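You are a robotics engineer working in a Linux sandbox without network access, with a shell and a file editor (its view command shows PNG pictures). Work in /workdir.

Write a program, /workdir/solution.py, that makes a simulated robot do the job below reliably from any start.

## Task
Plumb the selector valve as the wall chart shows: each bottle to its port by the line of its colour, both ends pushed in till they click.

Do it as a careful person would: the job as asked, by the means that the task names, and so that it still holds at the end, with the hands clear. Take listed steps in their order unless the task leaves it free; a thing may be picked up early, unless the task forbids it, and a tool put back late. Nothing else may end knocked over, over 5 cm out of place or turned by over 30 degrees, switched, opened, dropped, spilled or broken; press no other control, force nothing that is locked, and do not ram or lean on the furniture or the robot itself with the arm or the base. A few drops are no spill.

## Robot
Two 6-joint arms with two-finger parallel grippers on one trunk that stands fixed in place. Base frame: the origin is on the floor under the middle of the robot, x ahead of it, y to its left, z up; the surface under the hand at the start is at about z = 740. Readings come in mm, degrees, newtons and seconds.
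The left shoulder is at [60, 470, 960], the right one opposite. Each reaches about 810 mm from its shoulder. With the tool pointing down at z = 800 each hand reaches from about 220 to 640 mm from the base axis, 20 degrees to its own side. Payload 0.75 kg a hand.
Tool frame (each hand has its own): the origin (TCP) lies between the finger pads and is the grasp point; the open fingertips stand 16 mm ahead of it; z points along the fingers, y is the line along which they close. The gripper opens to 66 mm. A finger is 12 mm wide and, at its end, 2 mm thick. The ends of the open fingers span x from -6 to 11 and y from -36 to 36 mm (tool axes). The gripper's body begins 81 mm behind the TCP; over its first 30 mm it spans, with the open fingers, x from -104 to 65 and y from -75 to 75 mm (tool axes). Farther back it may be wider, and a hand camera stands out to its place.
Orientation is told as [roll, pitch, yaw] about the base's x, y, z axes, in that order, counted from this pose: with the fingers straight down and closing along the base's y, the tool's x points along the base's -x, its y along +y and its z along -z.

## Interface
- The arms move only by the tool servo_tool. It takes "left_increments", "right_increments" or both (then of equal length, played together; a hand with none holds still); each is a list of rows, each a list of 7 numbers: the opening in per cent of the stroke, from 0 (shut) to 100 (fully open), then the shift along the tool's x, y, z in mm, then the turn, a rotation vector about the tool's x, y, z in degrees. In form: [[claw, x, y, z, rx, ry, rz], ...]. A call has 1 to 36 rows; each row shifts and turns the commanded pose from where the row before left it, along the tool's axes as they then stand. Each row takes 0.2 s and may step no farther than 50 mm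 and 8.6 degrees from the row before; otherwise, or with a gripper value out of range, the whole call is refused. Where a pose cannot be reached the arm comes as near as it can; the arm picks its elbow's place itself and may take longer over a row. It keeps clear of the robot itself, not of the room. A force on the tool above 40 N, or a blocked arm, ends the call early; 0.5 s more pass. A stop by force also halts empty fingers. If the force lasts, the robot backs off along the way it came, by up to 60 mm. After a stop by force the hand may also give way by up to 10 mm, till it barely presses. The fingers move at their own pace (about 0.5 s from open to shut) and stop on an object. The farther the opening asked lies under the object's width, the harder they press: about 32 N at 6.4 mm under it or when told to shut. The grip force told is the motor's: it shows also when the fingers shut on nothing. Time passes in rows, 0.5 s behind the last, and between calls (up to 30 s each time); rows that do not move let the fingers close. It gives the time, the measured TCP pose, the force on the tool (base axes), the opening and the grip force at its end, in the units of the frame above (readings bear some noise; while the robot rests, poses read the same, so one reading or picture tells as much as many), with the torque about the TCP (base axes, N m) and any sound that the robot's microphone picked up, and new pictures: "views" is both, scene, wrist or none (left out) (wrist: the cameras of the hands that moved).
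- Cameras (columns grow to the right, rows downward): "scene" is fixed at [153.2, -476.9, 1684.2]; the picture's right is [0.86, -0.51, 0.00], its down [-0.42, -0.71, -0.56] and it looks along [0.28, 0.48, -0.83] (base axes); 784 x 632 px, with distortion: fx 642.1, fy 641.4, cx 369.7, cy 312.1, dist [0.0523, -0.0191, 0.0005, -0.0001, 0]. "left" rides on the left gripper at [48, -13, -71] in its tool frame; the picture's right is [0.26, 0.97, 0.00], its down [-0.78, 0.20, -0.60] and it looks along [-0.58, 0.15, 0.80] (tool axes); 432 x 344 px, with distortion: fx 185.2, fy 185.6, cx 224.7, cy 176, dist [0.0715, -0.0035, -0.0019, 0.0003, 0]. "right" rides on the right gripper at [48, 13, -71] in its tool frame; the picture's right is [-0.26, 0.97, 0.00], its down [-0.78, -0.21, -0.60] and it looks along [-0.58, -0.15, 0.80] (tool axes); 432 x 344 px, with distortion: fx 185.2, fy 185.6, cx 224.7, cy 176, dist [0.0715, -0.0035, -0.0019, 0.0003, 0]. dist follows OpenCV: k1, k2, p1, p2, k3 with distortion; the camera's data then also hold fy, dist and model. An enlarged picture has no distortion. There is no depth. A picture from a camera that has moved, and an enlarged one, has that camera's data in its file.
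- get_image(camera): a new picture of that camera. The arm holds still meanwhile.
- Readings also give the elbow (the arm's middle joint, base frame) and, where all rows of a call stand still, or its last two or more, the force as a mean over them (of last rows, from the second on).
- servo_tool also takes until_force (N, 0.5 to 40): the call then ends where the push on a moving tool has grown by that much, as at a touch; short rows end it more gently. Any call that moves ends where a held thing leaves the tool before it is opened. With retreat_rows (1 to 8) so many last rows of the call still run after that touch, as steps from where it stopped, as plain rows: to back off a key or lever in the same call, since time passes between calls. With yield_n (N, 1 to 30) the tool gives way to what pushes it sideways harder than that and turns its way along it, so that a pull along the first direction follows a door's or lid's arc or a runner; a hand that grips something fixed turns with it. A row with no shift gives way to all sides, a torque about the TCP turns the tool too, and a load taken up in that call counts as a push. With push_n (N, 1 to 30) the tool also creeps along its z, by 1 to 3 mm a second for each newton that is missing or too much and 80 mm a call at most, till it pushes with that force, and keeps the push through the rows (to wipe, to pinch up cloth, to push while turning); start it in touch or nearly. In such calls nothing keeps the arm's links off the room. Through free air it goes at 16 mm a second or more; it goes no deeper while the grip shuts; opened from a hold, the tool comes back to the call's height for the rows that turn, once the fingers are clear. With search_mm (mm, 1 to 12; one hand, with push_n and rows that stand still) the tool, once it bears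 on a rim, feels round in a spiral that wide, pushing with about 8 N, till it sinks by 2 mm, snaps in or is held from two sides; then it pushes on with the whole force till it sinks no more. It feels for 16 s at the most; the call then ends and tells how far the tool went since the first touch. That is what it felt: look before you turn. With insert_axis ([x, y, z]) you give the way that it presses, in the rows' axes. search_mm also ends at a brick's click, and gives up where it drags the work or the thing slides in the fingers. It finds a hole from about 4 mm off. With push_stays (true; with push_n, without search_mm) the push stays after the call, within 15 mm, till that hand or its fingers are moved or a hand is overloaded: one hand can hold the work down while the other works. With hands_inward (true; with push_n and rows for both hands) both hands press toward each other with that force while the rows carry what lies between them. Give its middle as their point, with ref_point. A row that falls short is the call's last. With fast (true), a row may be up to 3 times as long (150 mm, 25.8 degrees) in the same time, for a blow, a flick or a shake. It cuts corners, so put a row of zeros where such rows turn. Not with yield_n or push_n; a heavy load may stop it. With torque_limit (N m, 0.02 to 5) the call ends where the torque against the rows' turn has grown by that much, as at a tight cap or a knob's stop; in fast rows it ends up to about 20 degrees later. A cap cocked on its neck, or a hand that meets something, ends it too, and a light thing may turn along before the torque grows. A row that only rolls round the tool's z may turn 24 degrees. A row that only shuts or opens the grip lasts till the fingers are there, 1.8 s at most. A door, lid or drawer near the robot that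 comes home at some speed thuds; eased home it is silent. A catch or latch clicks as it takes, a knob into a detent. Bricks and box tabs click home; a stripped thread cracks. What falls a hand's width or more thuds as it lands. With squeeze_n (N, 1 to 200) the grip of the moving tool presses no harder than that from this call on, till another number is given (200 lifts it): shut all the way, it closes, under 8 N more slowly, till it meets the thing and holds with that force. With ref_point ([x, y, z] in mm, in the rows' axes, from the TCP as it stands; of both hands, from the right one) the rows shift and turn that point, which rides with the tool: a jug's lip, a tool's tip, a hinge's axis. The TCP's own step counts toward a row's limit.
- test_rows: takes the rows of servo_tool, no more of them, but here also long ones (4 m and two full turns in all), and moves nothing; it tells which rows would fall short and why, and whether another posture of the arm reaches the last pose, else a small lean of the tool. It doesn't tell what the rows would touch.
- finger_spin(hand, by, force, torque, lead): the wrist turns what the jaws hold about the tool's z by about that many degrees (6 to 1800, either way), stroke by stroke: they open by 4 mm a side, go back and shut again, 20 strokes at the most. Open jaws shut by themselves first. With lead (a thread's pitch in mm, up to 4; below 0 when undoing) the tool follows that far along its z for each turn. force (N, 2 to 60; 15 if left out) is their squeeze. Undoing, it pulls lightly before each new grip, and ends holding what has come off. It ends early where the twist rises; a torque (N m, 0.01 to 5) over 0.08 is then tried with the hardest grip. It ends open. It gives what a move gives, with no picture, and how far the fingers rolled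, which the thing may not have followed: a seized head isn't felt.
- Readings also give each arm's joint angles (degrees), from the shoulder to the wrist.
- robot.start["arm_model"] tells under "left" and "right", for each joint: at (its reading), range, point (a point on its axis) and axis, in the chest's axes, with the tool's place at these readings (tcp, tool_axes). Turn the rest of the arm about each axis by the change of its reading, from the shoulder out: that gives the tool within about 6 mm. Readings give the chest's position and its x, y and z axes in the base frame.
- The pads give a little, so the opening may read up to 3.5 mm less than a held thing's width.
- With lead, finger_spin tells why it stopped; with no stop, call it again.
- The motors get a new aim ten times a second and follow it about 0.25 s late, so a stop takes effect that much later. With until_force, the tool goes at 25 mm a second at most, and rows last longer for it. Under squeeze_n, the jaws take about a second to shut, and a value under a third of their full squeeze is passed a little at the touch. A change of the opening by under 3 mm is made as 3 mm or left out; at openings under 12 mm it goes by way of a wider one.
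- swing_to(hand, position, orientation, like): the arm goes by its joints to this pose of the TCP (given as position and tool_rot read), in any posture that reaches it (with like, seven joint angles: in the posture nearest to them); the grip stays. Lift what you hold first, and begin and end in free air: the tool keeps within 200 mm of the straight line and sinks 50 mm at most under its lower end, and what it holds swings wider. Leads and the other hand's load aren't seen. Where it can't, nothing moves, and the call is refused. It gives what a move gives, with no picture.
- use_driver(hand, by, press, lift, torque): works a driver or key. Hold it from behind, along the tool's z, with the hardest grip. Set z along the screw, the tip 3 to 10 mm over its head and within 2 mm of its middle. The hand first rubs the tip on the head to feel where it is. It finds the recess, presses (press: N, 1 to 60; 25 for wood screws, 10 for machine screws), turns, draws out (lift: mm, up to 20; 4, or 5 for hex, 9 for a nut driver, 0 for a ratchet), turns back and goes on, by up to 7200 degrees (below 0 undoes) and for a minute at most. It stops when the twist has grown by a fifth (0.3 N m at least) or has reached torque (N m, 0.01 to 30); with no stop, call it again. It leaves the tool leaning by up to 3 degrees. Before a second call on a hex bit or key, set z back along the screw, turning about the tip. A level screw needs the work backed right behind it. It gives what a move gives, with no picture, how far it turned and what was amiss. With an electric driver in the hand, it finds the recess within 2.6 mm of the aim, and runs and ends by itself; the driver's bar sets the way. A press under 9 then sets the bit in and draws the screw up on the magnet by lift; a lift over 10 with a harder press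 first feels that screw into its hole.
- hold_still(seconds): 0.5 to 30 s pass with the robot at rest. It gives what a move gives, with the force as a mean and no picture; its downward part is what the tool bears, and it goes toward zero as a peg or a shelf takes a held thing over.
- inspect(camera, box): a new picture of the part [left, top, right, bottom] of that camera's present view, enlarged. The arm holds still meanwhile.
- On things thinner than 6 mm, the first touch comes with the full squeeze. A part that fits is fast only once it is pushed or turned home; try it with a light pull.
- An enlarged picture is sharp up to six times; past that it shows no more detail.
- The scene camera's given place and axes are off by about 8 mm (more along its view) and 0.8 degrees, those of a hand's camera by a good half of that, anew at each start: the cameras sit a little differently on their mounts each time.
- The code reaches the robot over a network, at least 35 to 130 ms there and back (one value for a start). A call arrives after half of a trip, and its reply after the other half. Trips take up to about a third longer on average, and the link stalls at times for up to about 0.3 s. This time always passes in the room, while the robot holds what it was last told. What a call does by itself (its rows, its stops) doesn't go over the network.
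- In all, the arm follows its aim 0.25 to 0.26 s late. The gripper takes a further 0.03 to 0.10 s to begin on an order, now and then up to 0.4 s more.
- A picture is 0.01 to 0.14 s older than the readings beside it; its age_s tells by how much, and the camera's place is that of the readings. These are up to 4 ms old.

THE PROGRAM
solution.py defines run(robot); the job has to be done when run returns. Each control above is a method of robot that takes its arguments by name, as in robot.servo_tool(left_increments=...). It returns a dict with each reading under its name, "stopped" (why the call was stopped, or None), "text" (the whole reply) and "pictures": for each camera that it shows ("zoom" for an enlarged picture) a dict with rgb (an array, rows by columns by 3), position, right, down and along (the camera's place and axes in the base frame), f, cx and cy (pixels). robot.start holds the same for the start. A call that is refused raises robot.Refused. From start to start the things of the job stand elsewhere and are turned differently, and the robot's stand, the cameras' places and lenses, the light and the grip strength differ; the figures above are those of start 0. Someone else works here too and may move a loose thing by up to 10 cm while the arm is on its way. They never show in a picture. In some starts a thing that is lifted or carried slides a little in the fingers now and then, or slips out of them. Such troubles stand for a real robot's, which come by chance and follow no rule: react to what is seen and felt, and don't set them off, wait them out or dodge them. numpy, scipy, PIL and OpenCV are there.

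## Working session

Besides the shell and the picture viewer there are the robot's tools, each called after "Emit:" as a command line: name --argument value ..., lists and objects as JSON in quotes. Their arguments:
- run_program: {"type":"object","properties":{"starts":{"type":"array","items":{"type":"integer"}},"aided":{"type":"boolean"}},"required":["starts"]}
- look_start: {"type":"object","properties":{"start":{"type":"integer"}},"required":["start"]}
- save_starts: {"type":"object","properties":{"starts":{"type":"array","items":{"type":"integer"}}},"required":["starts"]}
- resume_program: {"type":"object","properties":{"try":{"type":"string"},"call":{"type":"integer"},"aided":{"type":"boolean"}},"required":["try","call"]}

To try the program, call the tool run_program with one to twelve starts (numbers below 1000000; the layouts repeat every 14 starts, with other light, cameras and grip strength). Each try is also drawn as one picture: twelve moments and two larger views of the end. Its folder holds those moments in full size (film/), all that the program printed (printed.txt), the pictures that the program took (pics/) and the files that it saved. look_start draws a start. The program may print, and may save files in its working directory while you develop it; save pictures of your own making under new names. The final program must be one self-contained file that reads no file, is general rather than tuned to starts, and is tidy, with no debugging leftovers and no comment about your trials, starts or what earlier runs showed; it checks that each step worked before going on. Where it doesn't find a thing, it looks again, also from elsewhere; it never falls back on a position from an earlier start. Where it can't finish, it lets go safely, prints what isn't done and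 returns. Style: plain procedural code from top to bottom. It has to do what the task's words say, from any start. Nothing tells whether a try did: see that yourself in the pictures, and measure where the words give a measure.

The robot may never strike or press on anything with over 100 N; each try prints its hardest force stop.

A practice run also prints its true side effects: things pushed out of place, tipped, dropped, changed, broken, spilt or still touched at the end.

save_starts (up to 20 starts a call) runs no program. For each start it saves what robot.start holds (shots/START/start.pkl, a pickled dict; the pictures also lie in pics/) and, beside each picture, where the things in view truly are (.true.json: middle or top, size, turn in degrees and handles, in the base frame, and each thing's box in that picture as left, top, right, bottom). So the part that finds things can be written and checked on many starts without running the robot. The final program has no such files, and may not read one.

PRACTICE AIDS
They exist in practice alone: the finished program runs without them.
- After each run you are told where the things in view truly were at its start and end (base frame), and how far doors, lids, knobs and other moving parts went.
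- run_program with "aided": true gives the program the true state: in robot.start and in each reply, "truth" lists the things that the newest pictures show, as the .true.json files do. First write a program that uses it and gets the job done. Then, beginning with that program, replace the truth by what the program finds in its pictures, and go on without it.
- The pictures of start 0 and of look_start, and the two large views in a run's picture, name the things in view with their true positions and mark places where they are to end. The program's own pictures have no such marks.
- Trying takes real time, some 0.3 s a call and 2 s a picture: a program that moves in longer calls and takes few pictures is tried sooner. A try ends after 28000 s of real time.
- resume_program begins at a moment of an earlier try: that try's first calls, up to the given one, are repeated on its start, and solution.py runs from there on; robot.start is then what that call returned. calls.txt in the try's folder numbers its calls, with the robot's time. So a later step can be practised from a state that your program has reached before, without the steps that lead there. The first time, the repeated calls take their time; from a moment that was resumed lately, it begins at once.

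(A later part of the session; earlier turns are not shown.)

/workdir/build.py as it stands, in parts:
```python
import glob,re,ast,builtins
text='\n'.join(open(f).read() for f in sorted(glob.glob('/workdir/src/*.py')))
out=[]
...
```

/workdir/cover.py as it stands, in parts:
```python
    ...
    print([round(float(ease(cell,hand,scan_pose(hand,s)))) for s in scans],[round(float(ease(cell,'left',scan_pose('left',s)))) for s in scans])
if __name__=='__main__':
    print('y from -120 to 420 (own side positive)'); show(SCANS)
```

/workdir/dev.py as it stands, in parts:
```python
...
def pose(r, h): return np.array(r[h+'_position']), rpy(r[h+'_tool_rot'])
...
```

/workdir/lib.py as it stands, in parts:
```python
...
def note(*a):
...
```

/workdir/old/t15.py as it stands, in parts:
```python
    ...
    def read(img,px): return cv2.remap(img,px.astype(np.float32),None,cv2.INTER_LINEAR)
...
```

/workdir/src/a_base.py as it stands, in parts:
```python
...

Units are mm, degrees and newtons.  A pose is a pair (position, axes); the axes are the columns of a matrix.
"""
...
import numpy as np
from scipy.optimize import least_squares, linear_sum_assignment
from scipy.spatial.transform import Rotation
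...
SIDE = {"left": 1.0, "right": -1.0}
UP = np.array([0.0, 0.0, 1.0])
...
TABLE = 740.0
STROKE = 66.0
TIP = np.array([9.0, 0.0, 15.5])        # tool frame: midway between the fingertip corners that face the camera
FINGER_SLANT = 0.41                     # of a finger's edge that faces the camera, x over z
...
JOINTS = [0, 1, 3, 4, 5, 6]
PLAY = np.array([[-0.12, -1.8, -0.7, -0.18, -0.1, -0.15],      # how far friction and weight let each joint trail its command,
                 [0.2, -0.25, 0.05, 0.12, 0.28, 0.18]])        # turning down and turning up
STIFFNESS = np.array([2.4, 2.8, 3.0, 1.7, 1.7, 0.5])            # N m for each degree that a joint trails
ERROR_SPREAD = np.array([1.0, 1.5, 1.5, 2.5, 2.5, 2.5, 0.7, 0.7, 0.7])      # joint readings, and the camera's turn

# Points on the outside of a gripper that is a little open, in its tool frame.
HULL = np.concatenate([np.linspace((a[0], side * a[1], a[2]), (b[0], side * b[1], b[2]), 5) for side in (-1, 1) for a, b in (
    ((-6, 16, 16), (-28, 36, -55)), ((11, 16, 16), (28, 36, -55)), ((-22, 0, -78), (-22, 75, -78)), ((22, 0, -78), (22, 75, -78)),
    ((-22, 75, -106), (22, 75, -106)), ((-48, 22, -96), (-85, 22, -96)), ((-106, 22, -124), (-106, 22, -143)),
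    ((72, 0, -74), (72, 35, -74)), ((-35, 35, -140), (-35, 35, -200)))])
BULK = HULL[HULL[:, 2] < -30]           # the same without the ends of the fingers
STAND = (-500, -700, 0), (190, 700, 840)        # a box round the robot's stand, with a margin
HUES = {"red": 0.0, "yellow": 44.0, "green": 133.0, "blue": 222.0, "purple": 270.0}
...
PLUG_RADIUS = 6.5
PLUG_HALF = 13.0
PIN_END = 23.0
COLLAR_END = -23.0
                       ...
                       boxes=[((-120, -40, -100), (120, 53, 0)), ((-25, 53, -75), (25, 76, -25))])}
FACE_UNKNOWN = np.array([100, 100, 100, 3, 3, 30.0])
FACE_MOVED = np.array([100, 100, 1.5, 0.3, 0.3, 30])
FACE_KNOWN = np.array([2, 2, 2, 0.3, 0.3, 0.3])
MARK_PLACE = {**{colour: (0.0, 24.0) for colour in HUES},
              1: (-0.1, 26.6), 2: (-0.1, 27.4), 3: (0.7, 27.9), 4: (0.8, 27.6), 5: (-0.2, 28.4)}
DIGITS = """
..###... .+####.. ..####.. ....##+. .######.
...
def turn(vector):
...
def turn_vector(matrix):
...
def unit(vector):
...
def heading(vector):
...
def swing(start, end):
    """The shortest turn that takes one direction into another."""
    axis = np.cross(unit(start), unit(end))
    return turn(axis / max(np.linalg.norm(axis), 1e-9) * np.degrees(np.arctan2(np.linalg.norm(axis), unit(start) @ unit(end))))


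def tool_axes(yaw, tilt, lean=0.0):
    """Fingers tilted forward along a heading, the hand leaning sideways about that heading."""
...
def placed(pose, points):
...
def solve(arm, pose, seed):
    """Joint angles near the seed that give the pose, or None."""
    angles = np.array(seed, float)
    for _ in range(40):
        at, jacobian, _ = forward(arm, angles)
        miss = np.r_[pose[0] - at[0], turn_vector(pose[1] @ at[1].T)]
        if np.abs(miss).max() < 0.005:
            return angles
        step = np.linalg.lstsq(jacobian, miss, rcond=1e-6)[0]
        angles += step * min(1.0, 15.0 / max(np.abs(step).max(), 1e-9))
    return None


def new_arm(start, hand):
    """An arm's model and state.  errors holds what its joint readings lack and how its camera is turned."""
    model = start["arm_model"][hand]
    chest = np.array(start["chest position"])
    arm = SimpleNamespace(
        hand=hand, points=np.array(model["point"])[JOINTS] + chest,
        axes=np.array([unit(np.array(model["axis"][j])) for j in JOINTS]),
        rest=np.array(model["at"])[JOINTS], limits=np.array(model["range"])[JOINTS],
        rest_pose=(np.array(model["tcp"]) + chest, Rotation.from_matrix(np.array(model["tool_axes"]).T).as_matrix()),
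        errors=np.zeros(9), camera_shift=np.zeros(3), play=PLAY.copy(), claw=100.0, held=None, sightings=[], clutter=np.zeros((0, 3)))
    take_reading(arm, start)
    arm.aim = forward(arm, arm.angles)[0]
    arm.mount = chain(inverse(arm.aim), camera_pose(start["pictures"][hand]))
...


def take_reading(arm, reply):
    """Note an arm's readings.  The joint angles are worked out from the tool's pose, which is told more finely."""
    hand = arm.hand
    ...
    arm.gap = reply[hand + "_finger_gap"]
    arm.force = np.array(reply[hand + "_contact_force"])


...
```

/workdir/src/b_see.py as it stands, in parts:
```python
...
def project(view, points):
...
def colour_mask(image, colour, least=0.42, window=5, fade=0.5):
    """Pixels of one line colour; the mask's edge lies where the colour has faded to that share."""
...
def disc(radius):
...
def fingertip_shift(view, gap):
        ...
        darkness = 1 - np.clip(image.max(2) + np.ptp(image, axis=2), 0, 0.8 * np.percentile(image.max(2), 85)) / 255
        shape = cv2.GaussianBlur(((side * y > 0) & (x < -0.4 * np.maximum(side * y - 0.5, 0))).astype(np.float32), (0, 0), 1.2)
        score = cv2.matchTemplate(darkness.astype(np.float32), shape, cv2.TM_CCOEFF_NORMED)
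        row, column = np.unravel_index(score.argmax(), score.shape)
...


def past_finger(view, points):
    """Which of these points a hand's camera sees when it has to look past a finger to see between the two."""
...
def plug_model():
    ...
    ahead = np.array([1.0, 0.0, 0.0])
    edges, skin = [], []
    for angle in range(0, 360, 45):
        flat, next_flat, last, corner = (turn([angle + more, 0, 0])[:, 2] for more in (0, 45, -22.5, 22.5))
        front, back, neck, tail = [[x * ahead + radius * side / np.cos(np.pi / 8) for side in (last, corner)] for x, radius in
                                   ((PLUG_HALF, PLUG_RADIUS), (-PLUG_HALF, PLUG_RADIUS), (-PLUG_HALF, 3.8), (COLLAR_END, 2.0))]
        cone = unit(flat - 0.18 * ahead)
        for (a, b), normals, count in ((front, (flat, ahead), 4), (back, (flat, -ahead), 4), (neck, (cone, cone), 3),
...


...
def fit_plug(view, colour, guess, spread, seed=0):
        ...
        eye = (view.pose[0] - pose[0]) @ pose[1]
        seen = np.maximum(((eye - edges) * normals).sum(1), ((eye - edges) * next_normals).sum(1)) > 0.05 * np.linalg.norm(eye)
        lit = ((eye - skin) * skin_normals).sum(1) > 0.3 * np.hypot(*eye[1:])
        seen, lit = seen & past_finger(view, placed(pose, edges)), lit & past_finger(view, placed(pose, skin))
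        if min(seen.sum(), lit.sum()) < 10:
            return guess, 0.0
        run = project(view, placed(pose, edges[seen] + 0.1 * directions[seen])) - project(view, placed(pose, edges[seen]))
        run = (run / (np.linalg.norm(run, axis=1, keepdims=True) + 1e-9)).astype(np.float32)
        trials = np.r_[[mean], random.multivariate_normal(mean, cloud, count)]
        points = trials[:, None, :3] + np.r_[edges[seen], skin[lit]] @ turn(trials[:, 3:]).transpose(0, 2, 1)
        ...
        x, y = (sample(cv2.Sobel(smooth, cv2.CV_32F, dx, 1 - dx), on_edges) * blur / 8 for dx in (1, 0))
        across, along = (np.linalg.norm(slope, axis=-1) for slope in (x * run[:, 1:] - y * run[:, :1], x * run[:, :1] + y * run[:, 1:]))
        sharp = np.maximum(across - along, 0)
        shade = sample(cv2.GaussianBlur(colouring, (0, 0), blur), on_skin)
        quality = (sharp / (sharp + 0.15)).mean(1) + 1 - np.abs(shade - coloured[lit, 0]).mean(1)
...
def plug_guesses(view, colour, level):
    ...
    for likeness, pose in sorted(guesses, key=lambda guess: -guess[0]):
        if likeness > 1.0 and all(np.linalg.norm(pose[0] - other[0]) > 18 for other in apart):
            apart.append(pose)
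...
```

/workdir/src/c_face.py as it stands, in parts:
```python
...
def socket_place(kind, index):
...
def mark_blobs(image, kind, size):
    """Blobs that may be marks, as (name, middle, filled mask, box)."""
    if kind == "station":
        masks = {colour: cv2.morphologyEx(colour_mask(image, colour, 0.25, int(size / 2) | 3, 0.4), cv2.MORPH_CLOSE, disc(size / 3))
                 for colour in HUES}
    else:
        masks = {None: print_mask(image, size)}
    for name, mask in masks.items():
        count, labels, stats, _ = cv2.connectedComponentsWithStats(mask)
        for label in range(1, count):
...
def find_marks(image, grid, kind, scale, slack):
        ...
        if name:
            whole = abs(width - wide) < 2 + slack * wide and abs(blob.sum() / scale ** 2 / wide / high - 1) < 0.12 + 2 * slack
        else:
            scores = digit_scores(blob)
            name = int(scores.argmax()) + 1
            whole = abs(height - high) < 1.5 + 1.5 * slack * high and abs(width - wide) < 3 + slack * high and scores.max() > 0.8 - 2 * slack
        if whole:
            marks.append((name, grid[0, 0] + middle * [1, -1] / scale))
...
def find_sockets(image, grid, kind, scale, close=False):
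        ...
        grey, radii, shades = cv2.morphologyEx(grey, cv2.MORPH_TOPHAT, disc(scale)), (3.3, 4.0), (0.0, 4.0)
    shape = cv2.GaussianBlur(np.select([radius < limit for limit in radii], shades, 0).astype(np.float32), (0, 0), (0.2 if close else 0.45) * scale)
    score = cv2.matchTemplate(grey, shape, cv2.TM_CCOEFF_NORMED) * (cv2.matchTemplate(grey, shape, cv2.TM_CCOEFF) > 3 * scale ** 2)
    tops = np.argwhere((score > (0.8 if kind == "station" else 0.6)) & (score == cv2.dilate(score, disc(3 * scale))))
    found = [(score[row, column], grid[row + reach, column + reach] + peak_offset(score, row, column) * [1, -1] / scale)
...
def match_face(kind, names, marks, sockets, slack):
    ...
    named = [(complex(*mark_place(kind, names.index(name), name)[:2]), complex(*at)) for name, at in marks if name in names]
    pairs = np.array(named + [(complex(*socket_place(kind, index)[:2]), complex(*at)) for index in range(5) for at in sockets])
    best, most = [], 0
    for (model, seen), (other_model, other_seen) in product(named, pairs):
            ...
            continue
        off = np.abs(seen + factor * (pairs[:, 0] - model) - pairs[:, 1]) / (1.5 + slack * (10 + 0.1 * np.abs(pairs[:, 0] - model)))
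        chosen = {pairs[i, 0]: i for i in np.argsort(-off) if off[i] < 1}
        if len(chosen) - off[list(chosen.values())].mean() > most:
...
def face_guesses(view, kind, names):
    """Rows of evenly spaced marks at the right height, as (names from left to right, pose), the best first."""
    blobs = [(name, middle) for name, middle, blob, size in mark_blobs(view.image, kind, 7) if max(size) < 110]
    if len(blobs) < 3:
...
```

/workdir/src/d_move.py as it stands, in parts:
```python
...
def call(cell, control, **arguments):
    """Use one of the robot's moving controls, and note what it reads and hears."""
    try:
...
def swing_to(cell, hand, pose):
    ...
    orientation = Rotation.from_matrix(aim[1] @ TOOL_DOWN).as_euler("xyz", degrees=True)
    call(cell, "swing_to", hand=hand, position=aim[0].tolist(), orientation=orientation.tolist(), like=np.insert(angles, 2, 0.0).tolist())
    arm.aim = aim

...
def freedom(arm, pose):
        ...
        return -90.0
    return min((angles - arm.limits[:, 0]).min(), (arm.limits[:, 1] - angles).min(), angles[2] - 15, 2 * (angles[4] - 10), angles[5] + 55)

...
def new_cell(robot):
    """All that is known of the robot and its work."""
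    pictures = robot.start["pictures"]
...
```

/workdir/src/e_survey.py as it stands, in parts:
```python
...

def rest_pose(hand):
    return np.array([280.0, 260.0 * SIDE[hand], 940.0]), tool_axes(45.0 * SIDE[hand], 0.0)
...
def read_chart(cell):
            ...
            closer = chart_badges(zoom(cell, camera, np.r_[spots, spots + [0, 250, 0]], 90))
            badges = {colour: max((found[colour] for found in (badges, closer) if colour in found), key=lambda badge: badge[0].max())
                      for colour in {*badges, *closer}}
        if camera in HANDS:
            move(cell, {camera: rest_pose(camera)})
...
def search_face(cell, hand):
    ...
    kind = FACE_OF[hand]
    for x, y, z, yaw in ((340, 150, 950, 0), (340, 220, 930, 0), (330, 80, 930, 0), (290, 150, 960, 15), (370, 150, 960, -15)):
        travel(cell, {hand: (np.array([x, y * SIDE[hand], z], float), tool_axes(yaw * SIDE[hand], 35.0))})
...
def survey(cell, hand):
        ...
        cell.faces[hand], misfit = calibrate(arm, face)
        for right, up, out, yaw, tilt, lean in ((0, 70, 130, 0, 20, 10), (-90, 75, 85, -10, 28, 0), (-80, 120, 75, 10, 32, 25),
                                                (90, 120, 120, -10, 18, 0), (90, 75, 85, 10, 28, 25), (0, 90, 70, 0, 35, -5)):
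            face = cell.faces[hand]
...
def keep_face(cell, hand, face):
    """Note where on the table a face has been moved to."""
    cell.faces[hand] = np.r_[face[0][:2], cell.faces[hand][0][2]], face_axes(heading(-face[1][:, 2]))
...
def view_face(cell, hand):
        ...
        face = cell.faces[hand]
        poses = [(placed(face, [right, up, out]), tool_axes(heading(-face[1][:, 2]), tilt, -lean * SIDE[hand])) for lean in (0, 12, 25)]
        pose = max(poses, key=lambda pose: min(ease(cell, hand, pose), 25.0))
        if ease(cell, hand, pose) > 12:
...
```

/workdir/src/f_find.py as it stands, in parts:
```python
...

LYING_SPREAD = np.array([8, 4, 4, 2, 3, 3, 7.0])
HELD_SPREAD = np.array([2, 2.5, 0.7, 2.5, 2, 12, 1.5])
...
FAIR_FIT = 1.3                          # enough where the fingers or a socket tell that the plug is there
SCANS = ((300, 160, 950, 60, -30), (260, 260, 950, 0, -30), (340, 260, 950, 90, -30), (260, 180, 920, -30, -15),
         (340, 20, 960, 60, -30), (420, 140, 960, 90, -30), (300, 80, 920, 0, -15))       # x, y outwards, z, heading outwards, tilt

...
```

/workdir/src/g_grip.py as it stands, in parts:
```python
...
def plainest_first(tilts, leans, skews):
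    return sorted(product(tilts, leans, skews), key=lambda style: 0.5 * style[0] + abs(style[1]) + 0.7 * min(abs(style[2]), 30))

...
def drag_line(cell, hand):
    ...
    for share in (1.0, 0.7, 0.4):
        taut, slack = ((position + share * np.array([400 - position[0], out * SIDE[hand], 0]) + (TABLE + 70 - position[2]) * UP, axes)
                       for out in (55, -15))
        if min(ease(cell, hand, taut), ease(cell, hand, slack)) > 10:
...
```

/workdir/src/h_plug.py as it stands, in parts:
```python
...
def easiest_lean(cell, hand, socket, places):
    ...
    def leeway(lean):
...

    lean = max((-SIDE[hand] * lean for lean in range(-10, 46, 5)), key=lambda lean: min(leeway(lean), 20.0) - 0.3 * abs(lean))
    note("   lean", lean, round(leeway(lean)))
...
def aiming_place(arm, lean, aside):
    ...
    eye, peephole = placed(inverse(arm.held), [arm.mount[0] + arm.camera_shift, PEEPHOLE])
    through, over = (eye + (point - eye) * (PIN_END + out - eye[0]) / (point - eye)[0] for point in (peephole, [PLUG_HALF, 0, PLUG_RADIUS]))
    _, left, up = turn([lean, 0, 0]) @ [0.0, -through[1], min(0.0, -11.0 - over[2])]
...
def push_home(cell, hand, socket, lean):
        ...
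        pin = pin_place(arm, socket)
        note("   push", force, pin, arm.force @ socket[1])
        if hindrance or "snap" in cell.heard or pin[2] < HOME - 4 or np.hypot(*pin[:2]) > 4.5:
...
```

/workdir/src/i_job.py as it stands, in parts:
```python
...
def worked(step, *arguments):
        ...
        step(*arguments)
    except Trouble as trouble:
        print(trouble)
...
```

```bash
cd /workdir && mkdir -p old/src7 && cp src/*.py old/src7/ && cat > ed1.py <<'E'
def sub(f,*pairs):
    p='/workdir/src/'+f; s=open(p).read()
    for a,b in pairs:
        assert s.count(a)==1,(f,a,s.count(a))
        s=s.replace(a,b)
    open(p,'w').write(s)
if __name__=='__main__':
  sub('a_base.py',
  ('''Units are mm,''','''The robot reads the chart, then looks at the bottle station and the valve from several sides, which also shows
the errors of each arm's readings.  Line by line, the left hand takes the station's end and the right hand the
valve's end; each aims its plug by its own camera, pushes it in till it clicks and sees that it stands home.

Units are mm,'''),
  (', linear_sum_assignment',''),('STROKE = 66.0\n',''),
  ('''PLAY = np.array([[-0.12, -1.8, -0.7, -0.18, -0.1, -0.15],      # how far friction and weight let each joint trail its command,
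                 [0.2, -0.25, 0.05, 0.12, 0.28, 0.18]])        # turning down and turning up
STIFFNESS = np.array([2.4, 2.8, 3.0, 1.7, 1.7, 0.5])            # N m for each degree that a joint trails
ERROR_SPREAD = np.array([1.0, 1.5, 1.5, 2.5, 2.5, 2.5, 0.7, 0.7, 0.7])      # joint readings, and the camera's turn
''','''
# How far friction and weight let each joint trail its command, turning down and turning up.
PLAY = np.array([[-0.12, -1.8, -0.7, -0.18, -0.1, -0.15], [0.2, -0.25, 0.05, 0.12, 0.28, 0.18]])
STIFFNESS = np.array([2.4, 2.8, 3.0, 1.7, 1.7, 0.5])                        # N m for each degree that a joint trails
ERROR_SPREAD = np.array([1.0, 1.5, 1.5, 2.5, 2.5, 2.5, 0.7, 0.7, 0.7])      # of joint readings and the camera's turn
'''),
  ('''# Points on the outside of a gripper that is a little open, in its tool frame.
HULL = np.concatenate([np.linspace((a[0], side * a[1], a[2]), (b[0], side * b[1], b[2]), 5) for side in (-1, 1) for a, b in (
    ((-6, 16, 16), (-28, 36, -55)), ((11, 16, 16), (28, 36, -55)), ((-22, 0, -78), (-22, 75, -78)), ((22, 0, -78), (22, 75, -78)),
    ((-22, 75, -106), (22, 75, -106)), ((-48, 22, -96), (-85, 22, -96)), ((-106, 22, -124), (-106, 22, -143)),
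    ((72, 0, -74), (72, 35, -74)), ((-35, 35, -140), (-35, 35, -200)))])
''','''# Edges of one half of a gripper that is a little open, and points on both halves, in its tool frame.
OUTLINE = (((-6, 16, 16), (-28, 36, -55)), ((11, 16, 16), (28, 36, -55)), ((-22, 0, -78), (-22, 75, -78)),
           ((22, 0, -78), (22, 75, -78)), ((-22, 75, -106), (22, 75, -106)), ((-48, 22, -96), (-85, 22, -96)),
           ((-106, 22, -124), (-106, 22, -143)), ((72, 0, -74), (72, 35, -74)), ((-35, 35, -140), (-35, 35, -200)))
HULL = np.concatenate([np.linspace(a, b, 5) * [1, side, 1] for side in (-1, 1) for a, b in OUTLINE])
'''),
  ('''FACE_UNKNOWN = np.array([100, 100, 100, 3, 3, 30.0])
FACE_MOVED = np.array([100, 100, 1.5, 0.3, 0.3, 30])
FACE_KNOWN = np.array([2, 2, 2, 0.3, 0.3, 0.3])
MARK_PLACE''','''MARK_PLACE'''),
  ('''DIGITS = """''','''
# How far a face may be from where it is thought to be, along and about the base's axes.
FACE_UNKNOWN = np.array([100, 100, 100, 3, 3, 30.0])
FACE_MOVED = np.array([100, 100, 1.5, 0.3, 0.3, 30])
FACE_KNOWN = np.array([2, 2, 2, 0.3, 0.3, 0.3])

DIGITS = """'''),
  ('''    return turn(axis / max(np.linalg.norm(axis), 1e-9) * np.degrees(np.arctan2(np.linalg.norm(axis), unit(start) @ unit(end))))''',
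   '''    sine = max(np.linalg.norm(axis), 1e-9)
    return turn(axis / sine * np.degrees(np.arctan2(sine, unit(start) @ unit(end))))'''),
  ('''        miss = np.r_[pose[0] - at[0], turn_vector(pose[1] @ at[1].T)]
        if np.abs(miss).max() < 0.005:
            return angles
        step = np.linalg.lstsq(jacobian, miss, rcond=1e-6)[0]''','''        off = np.r_[pose[0] - at[0], turn_vector(pose[1] @ at[1].T)]
        if np.abs(off).max() < 0.005:
            return angles
        step = np.linalg.lstsq(jacobian, off, rcond=1e-6)[0]'''),
  ('''claw=100.0, held=None, sightings=[], clutter''','''claw=100.0,
        held=None, sightings=[], clutter'''),
  ('''    """An arm's model and state.  errors holds what its joint readings lack and how its camera is turned."""''',
   '''    """An arm's model and state.

    errors holds what its joint readings lack and how its camera is turned, aim is its commanded pose,
    and held is the pose of the plug between its fingers, in the tool frame.
    """'''),
  ('''    arm.force = np.array(reply[hand + "_contact_force"])
''',''),
  ('''    """Note an arm's readings.  The''','''    """Keep an arm's readings.  The'''),
  )
  sub('b_see.py',
  ('''        shape = cv2.GaussianBlur(((side * y > 0) & (x < -0.4 * np.maximum(side * y - 0.5, 0))).astype(np.float32), (0, 0), 1.2)
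''','''        corner = (side * y > 0) & (x < -0.4 * np.maximum(side * y - 0.5, 0))
        shape = cv2.GaussianBlur(corner.astype(np.float32), (0, 0), 1.2)
'''),
  ('''        front, back, neck, tail = [[x * ahead + radius * side / np.cos(np.pi / 8) for side in (last, corner)] for x, radius in
                                   ((PLUG_HALF, PLUG_RADIUS), (-PLUG_HALF, PLUG_RADIUS), (-PLUG_HALF, 3.8), (COLLAR_END, 2.0))]
''','''        front, back, neck, tail = [[x * ahead + radius * side / np.cos(np.pi / 8) for side in (last, corner)]
                                   for x, radius in rims]
'''),
  ('''    edges, skin = [], []
''','''    rims = (PLUG_HALF, PLUG_RADIUS), (-PLUG_HALF, PLUG_RADIUS), (-PLUG_HALF, 3.8), (COLLAR_END, 2.0)
    edges, skin = [], []
'''),
  ('''        seen = np.maximum(((eye - edges) * normals).sum(1), ((eye - edges) * next_normals).sum(1)) > 0.05 * np.linalg.norm(eye)
        lit = ((eye - skin) * skin_normals).sum(1) > 0.3 * np.hypot(*eye[1:])
        seen, lit = seen & past_finger(view, placed(pose, edges)), lit & past_finger(view, placed(pose, skin))
''','''        facing = np.maximum(((eye - edges) * normals).sum(1), ((eye - edges) * next_normals).sum(1))
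        seen = (facing > 0.05 * np.linalg.norm(eye)) & past_finger(view, placed(pose, edges))
        lit = (((eye - skin) * skin_normals).sum(1) > 0.3 * np.hypot(*eye[1:])) & past_finger(view, placed(pose, skin))
'''),
  ('''        run = project(view, placed(pose, edges[seen] + 0.1 * directions[seen])) - project(view, placed(pose, edges[seen]))
        run = (run / (np.linalg.norm(run, axis=1, keepdims=True) + 1e-9)).astype(np.float32)
''','''        starts, ends = (project(view, placed(pose, edges[seen] + length * directions[seen])) for length in (0, 0.1))
        u, v = np.hsplit((ends - starts) / (np.linalg.norm(ends - starts, axis=1, keepdims=True) + 1e-9), 2)
'''),
  ('''        across, along = (np.linalg.norm(slope, axis=-1) for slope in (x * run[:, 1:] - y * run[:, :1], x * run[:, :1] + y * run[:, 1:]))
        sharp = np.maximum(across - along, 0)
''','''        sharp = np.maximum(np.linalg.norm(x * v - y * u, axis=-1) - np.linalg.norm(x * u + y * v, axis=-1), 0)
'''),
  ('''other[0]) > 18 for other in apart''','''kept[0]) > 18 for kept in apart'''),
  )
  sub('c_face.py',
  ('''        masks = {colour: cv2.morphologyEx(colour_mask(image, colour, 0.25, int(size / 2) | 3, 0.4), cv2.MORPH_CLOSE, disc(size / 3))
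                 for colour in HUES}
''','''        masks = {colour: colour_mask(image, colour, 0.25, int(size / 2) | 3, 0.4) for colour in HUES}
        masks = {colour: cv2.morphologyEx(mask, cv2.MORPH_CLOSE, disc(size / 3)) for colour, mask in masks.items()}
'''),
  ('''            whole = abs(width - wide) < 2 + slack * wide and abs(blob.sum() / scale ** 2 / wide / high - 1) < 0.12 + 2 * slack
''','''            filled = blob.sum() / scale ** 2 / wide / high
            whole = abs(width - wide) < 2 + slack * wide and abs(filled - 1) < 0.12 + 2 * slack
'''),
  ('''            whole = abs(height - high) < 1.5 + 1.5 * slack * high and abs(width - wide) < 3 + slack * high and scores.max() > 0.8 - 2 * slack
''','''            whole = (abs(height - high) < 1.5 + 1.5 * slack * high and abs(width - wide) < 3 + slack * high
                     and scores.max() > 0.8 - 2 * slack)
'''),
  ('''    shape = cv2.GaussianBlur(np.select([radius < limit for limit in radii], shades, 0).astype(np.float32), (0, 0), (0.2 if close else 0.45) * scale)
    score = cv2.matchTemplate(grey, shape, cv2.TM_CCOEFF_NORMED) * (cv2.matchTemplate(grey, shape, cv2.TM_CCOEFF) > 3 * scale ** 2)
''','''    shape = np.select([radius < limit for limit in radii], shades, 0).astype(np.float32)
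    shape = cv2.GaussianBlur(shape, (0, 0), (0.2 if close else 0.45) * scale)
    distinct = cv2.matchTemplate(grey, shape, cv2.TM_CCOEFF) > 3 * scale ** 2
    score = cv2.matchTemplate(grey, shape, cv2.TM_CCOEFF_NORMED) * distinct
'''),
  ('''    pairs = np.array(named + [(complex(*socket_place(kind, index)[:2]), complex(*at)) for index in range(5) for at in sockets])
''','''    holes = [(complex(*socket_place(kind, index)[:2]), complex(*at)) for index in range(5) for at in sockets]
    pairs = np.array(named + holes)
'''),
  ('''        off = np.abs(seen + factor * (pairs[:, 0] - model) - pairs[:, 1]) / (1.5 + slack * (10 + 0.1 * np.abs(pairs[:, 0] - model)))
''','''        reach = pairs[:, 0] - model
        off = np.abs(seen + factor * reach - pairs[:, 1]) / (1.5 + slack * (10 + 0.1 * np.abs(reach)))
'''),
  ('for name, middle, blob, size in mark_blobs(view.image, kind, 7)','for name, middle, _, size in mark_blobs(view.image, kind, 7)'),
  )
  sub('c_wall.py',('count, labels, stats, _ =','_, labels, stats, _ ='))
  sub('d_move.py',
  ('''    call(cell, "swing_to", hand=hand, position=aim[0].tolist(), orientation=orientation.tolist(), like=np.insert(angles, 2, 0.0).tolist())''',
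   '''    call(cell, "swing_to", hand=hand, position=aim[0].tolist(), orientation=orientation.tolist(),
         like=np.insert(angles, 2, 0.0).tolist())'''),
  ('''    return min((angles - arm.limits[:, 0]).min(), (arm.limits[:, 1] - angles).min(), angles[2] - 15, 2 * (angles[4] - 10), angles[5] + 55)''',
   '''    to_limits = min((angles - arm.limits[:, 0]).min(), (arm.limits[:, 1] - angles).min())
    return min(to_limits, angles[2] - 15, 2 * (angles[4] - 10), angles[5] + 55)'''),
  ('and note what it reads and hears','and keep what it reads and hears'),
  ('''    """All that is known of the robot and its work."""''','''    """All that is known of the robot and its work.  tried and seated hold the lines' ends as (hand, colour)."""'''),
  )
  sub('e_survey.py',
  ('''            badges = {colour: max((found[colour] for found in (badges, closer) if colour in found), key=lambda badge: badge[0].max())
                      for colour in {*badges, *closer}}
''','''            badges = dict(sorted([*badges.items(), *closer.items()], key=lambda item: item[1][0].max()))
'''),
  ('''    for x, y, z, yaw in ((340, 150, 950, 0), (340, 220, 930, 0), (330, 80, 930, 0), (290, 150, 960, 15), (370, 150, 960, -15)):''',
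   '''    for x, y, z, yaw in SEARCHES:'''),
  ('''        for right, up, out, yaw, tilt, lean in ((0, 70, 130, 0, 20, 10), (-90, 75, 85, -10, 28, 0), (-80, 120, 75, 10, 32, 25),
                                                (90, 120, 120, -10, 18, 0), (90, 75, 85, 10, 28, 25), (0, 90, 70, 0, 35, -5)):''',
   '''        for right, up, out, yaw, tilt, lean in SURVEYS:'''),
  ('''def rest_pose(hand):''','''# Where a hand looks for its face from, as x, y outwards, z and heading outwards.
SEARCHES = ((340, 150, 950, 0), (340, 220, 930, 0), (330, 80, 930, 0), (290, 150, 960, 15), (370, 150, 960, -15))
# Where it then looks at it from, as a place in the face's frame, heading, tilt and lean.
SURVEYS = ((0, 70, 130, 0, 20, 10), (-90, 75, 85, -10, 28, 0), (-80, 120, 75, 10, 32, 25),
           (90, 120, 120, -10, 18, 0), (90, 75, 85, 10, 28, 25), (0, 90, 70, 0, 35, -5))


def rest_pose(hand):'''),
  ('''        poses = [(placed(face, [right, up, out]), tool_axes(heading(-face[1][:, 2]), tilt, -lean * SIDE[hand])) for lean in (0, 12, 25)]''',
   '''        poses = [(placed(face, [right, up, out]), tool_axes(heading(-face[1][:, 2]), tilt, -lean * SIDE[hand]))
                 for lean in (0, 12, 25)]'''),
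  ('''"""Note where on the table''','''"""Remember where on the table'''),
  )
  sub('f_find.py',
  ('''LYING_SPREAD =''','''# How far a plug may be from where it is thought to be: along the line of sight, then along and about its axes.
LYING_SPREAD ='''),
  ('''SCANS = ((300''','''
# Where a hand looks over the table from, as x, y outwards, z, heading outwards and tilt.
SCANS = ((300'''),
  ('''       # x, y outwards, z, heading outwards, tilt''',''),
  )
  sub('g_grip.py',
  ('''    return sorted(product(tilts, leans, skews), key=lambda style: 0.5 * style[0] + abs(style[1]) + 0.7 * min(abs(style[2]), 30))''',
   '''    styles = product(tilts, leans, skews)
    return sorted(styles, key=lambda style: 0.5 * style[0] + abs(style[1]) + 0.7 * min(abs(style[2]), 30))'''),
  ('''        taut, slack = ((position + share * np.array([400 - position[0], out * SIDE[hand], 0]) + (TABLE + 70 - position[2]) * UP, axes)
                       for out in (55, -15))''','''        x = position[0] + share * (400 - position[0])
        taut, slack = ((np.array([x, position[1] + share * out * SIDE[hand], TABLE + 70]), axes) for out in (55, -15))'''),
  )
  sub('h_plug.py',
  ('''    lean = max((-SIDE[hand] * lean for lean in range(-10, 46, 5)), key=lambda lean: min(leeway(lean), 20.0) - 0.3 * abs(lean))''',
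   '''    lean = max(-SIDE[hand] * np.arange(-10, 46, 5), key=lambda lean: min(leeway(lean), 20.0) - 0.3 * abs(lean))'''),
  ('''    through, over = (eye + (point - eye) * (PIN_END + out - eye[0]) / (point - eye)[0] for point in (peephole, [PLUG_HALF, 0, PLUG_RADIUS]))''',
   '''    through, over = (eye + sight * (PIN_END + out - eye[0]) / sight[0]
                     for sight in (peephole - eye, [PLUG_HALF, 0, PLUG_RADIUS] - eye))'''),
  ('''note("   push", force, pin, arm.force @ socket[1])''','''note("   push", force, pin)'''),
  )
  sub('i_job.py',('except Trouble as trouble:','except (Trouble, ValueError, cv2.error) as trouble:'))
E
python ed1.py && python build.py && python tmp4.py 100 | sed 's/old.*new//' | head -5;  grep -n "arm.force\|\.force" src/*.py
```

```text
unused globals {'run'}
undefined in call {'arguments'}
undefined in worked {'arguments'}
1558 lines; longest 124 ; over 130: 0 ; over 120: 10
041_start26 78 left blue  [-0.01 -0.21 15.46] [  -0.97 -148.59   -2.98] 1.65
041_start26 79 left blue  [-0.61 -0.07 16.16] [  -0.24 -149.36   -1.83] 1.66
041_start26 80 right blue  [ 1.9   0.15 15.63] [  -0.39 -150.77   -7.72] 1.78
041_start26 83 left blue  [-0.04 -0.08 15.34] [  -0.67 -149.63    0.  ] 1.64
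041_start26 84 left blue  [-0.31 -0.14 15.48] [   0.26 -150.52   -0.05] 1.66
```

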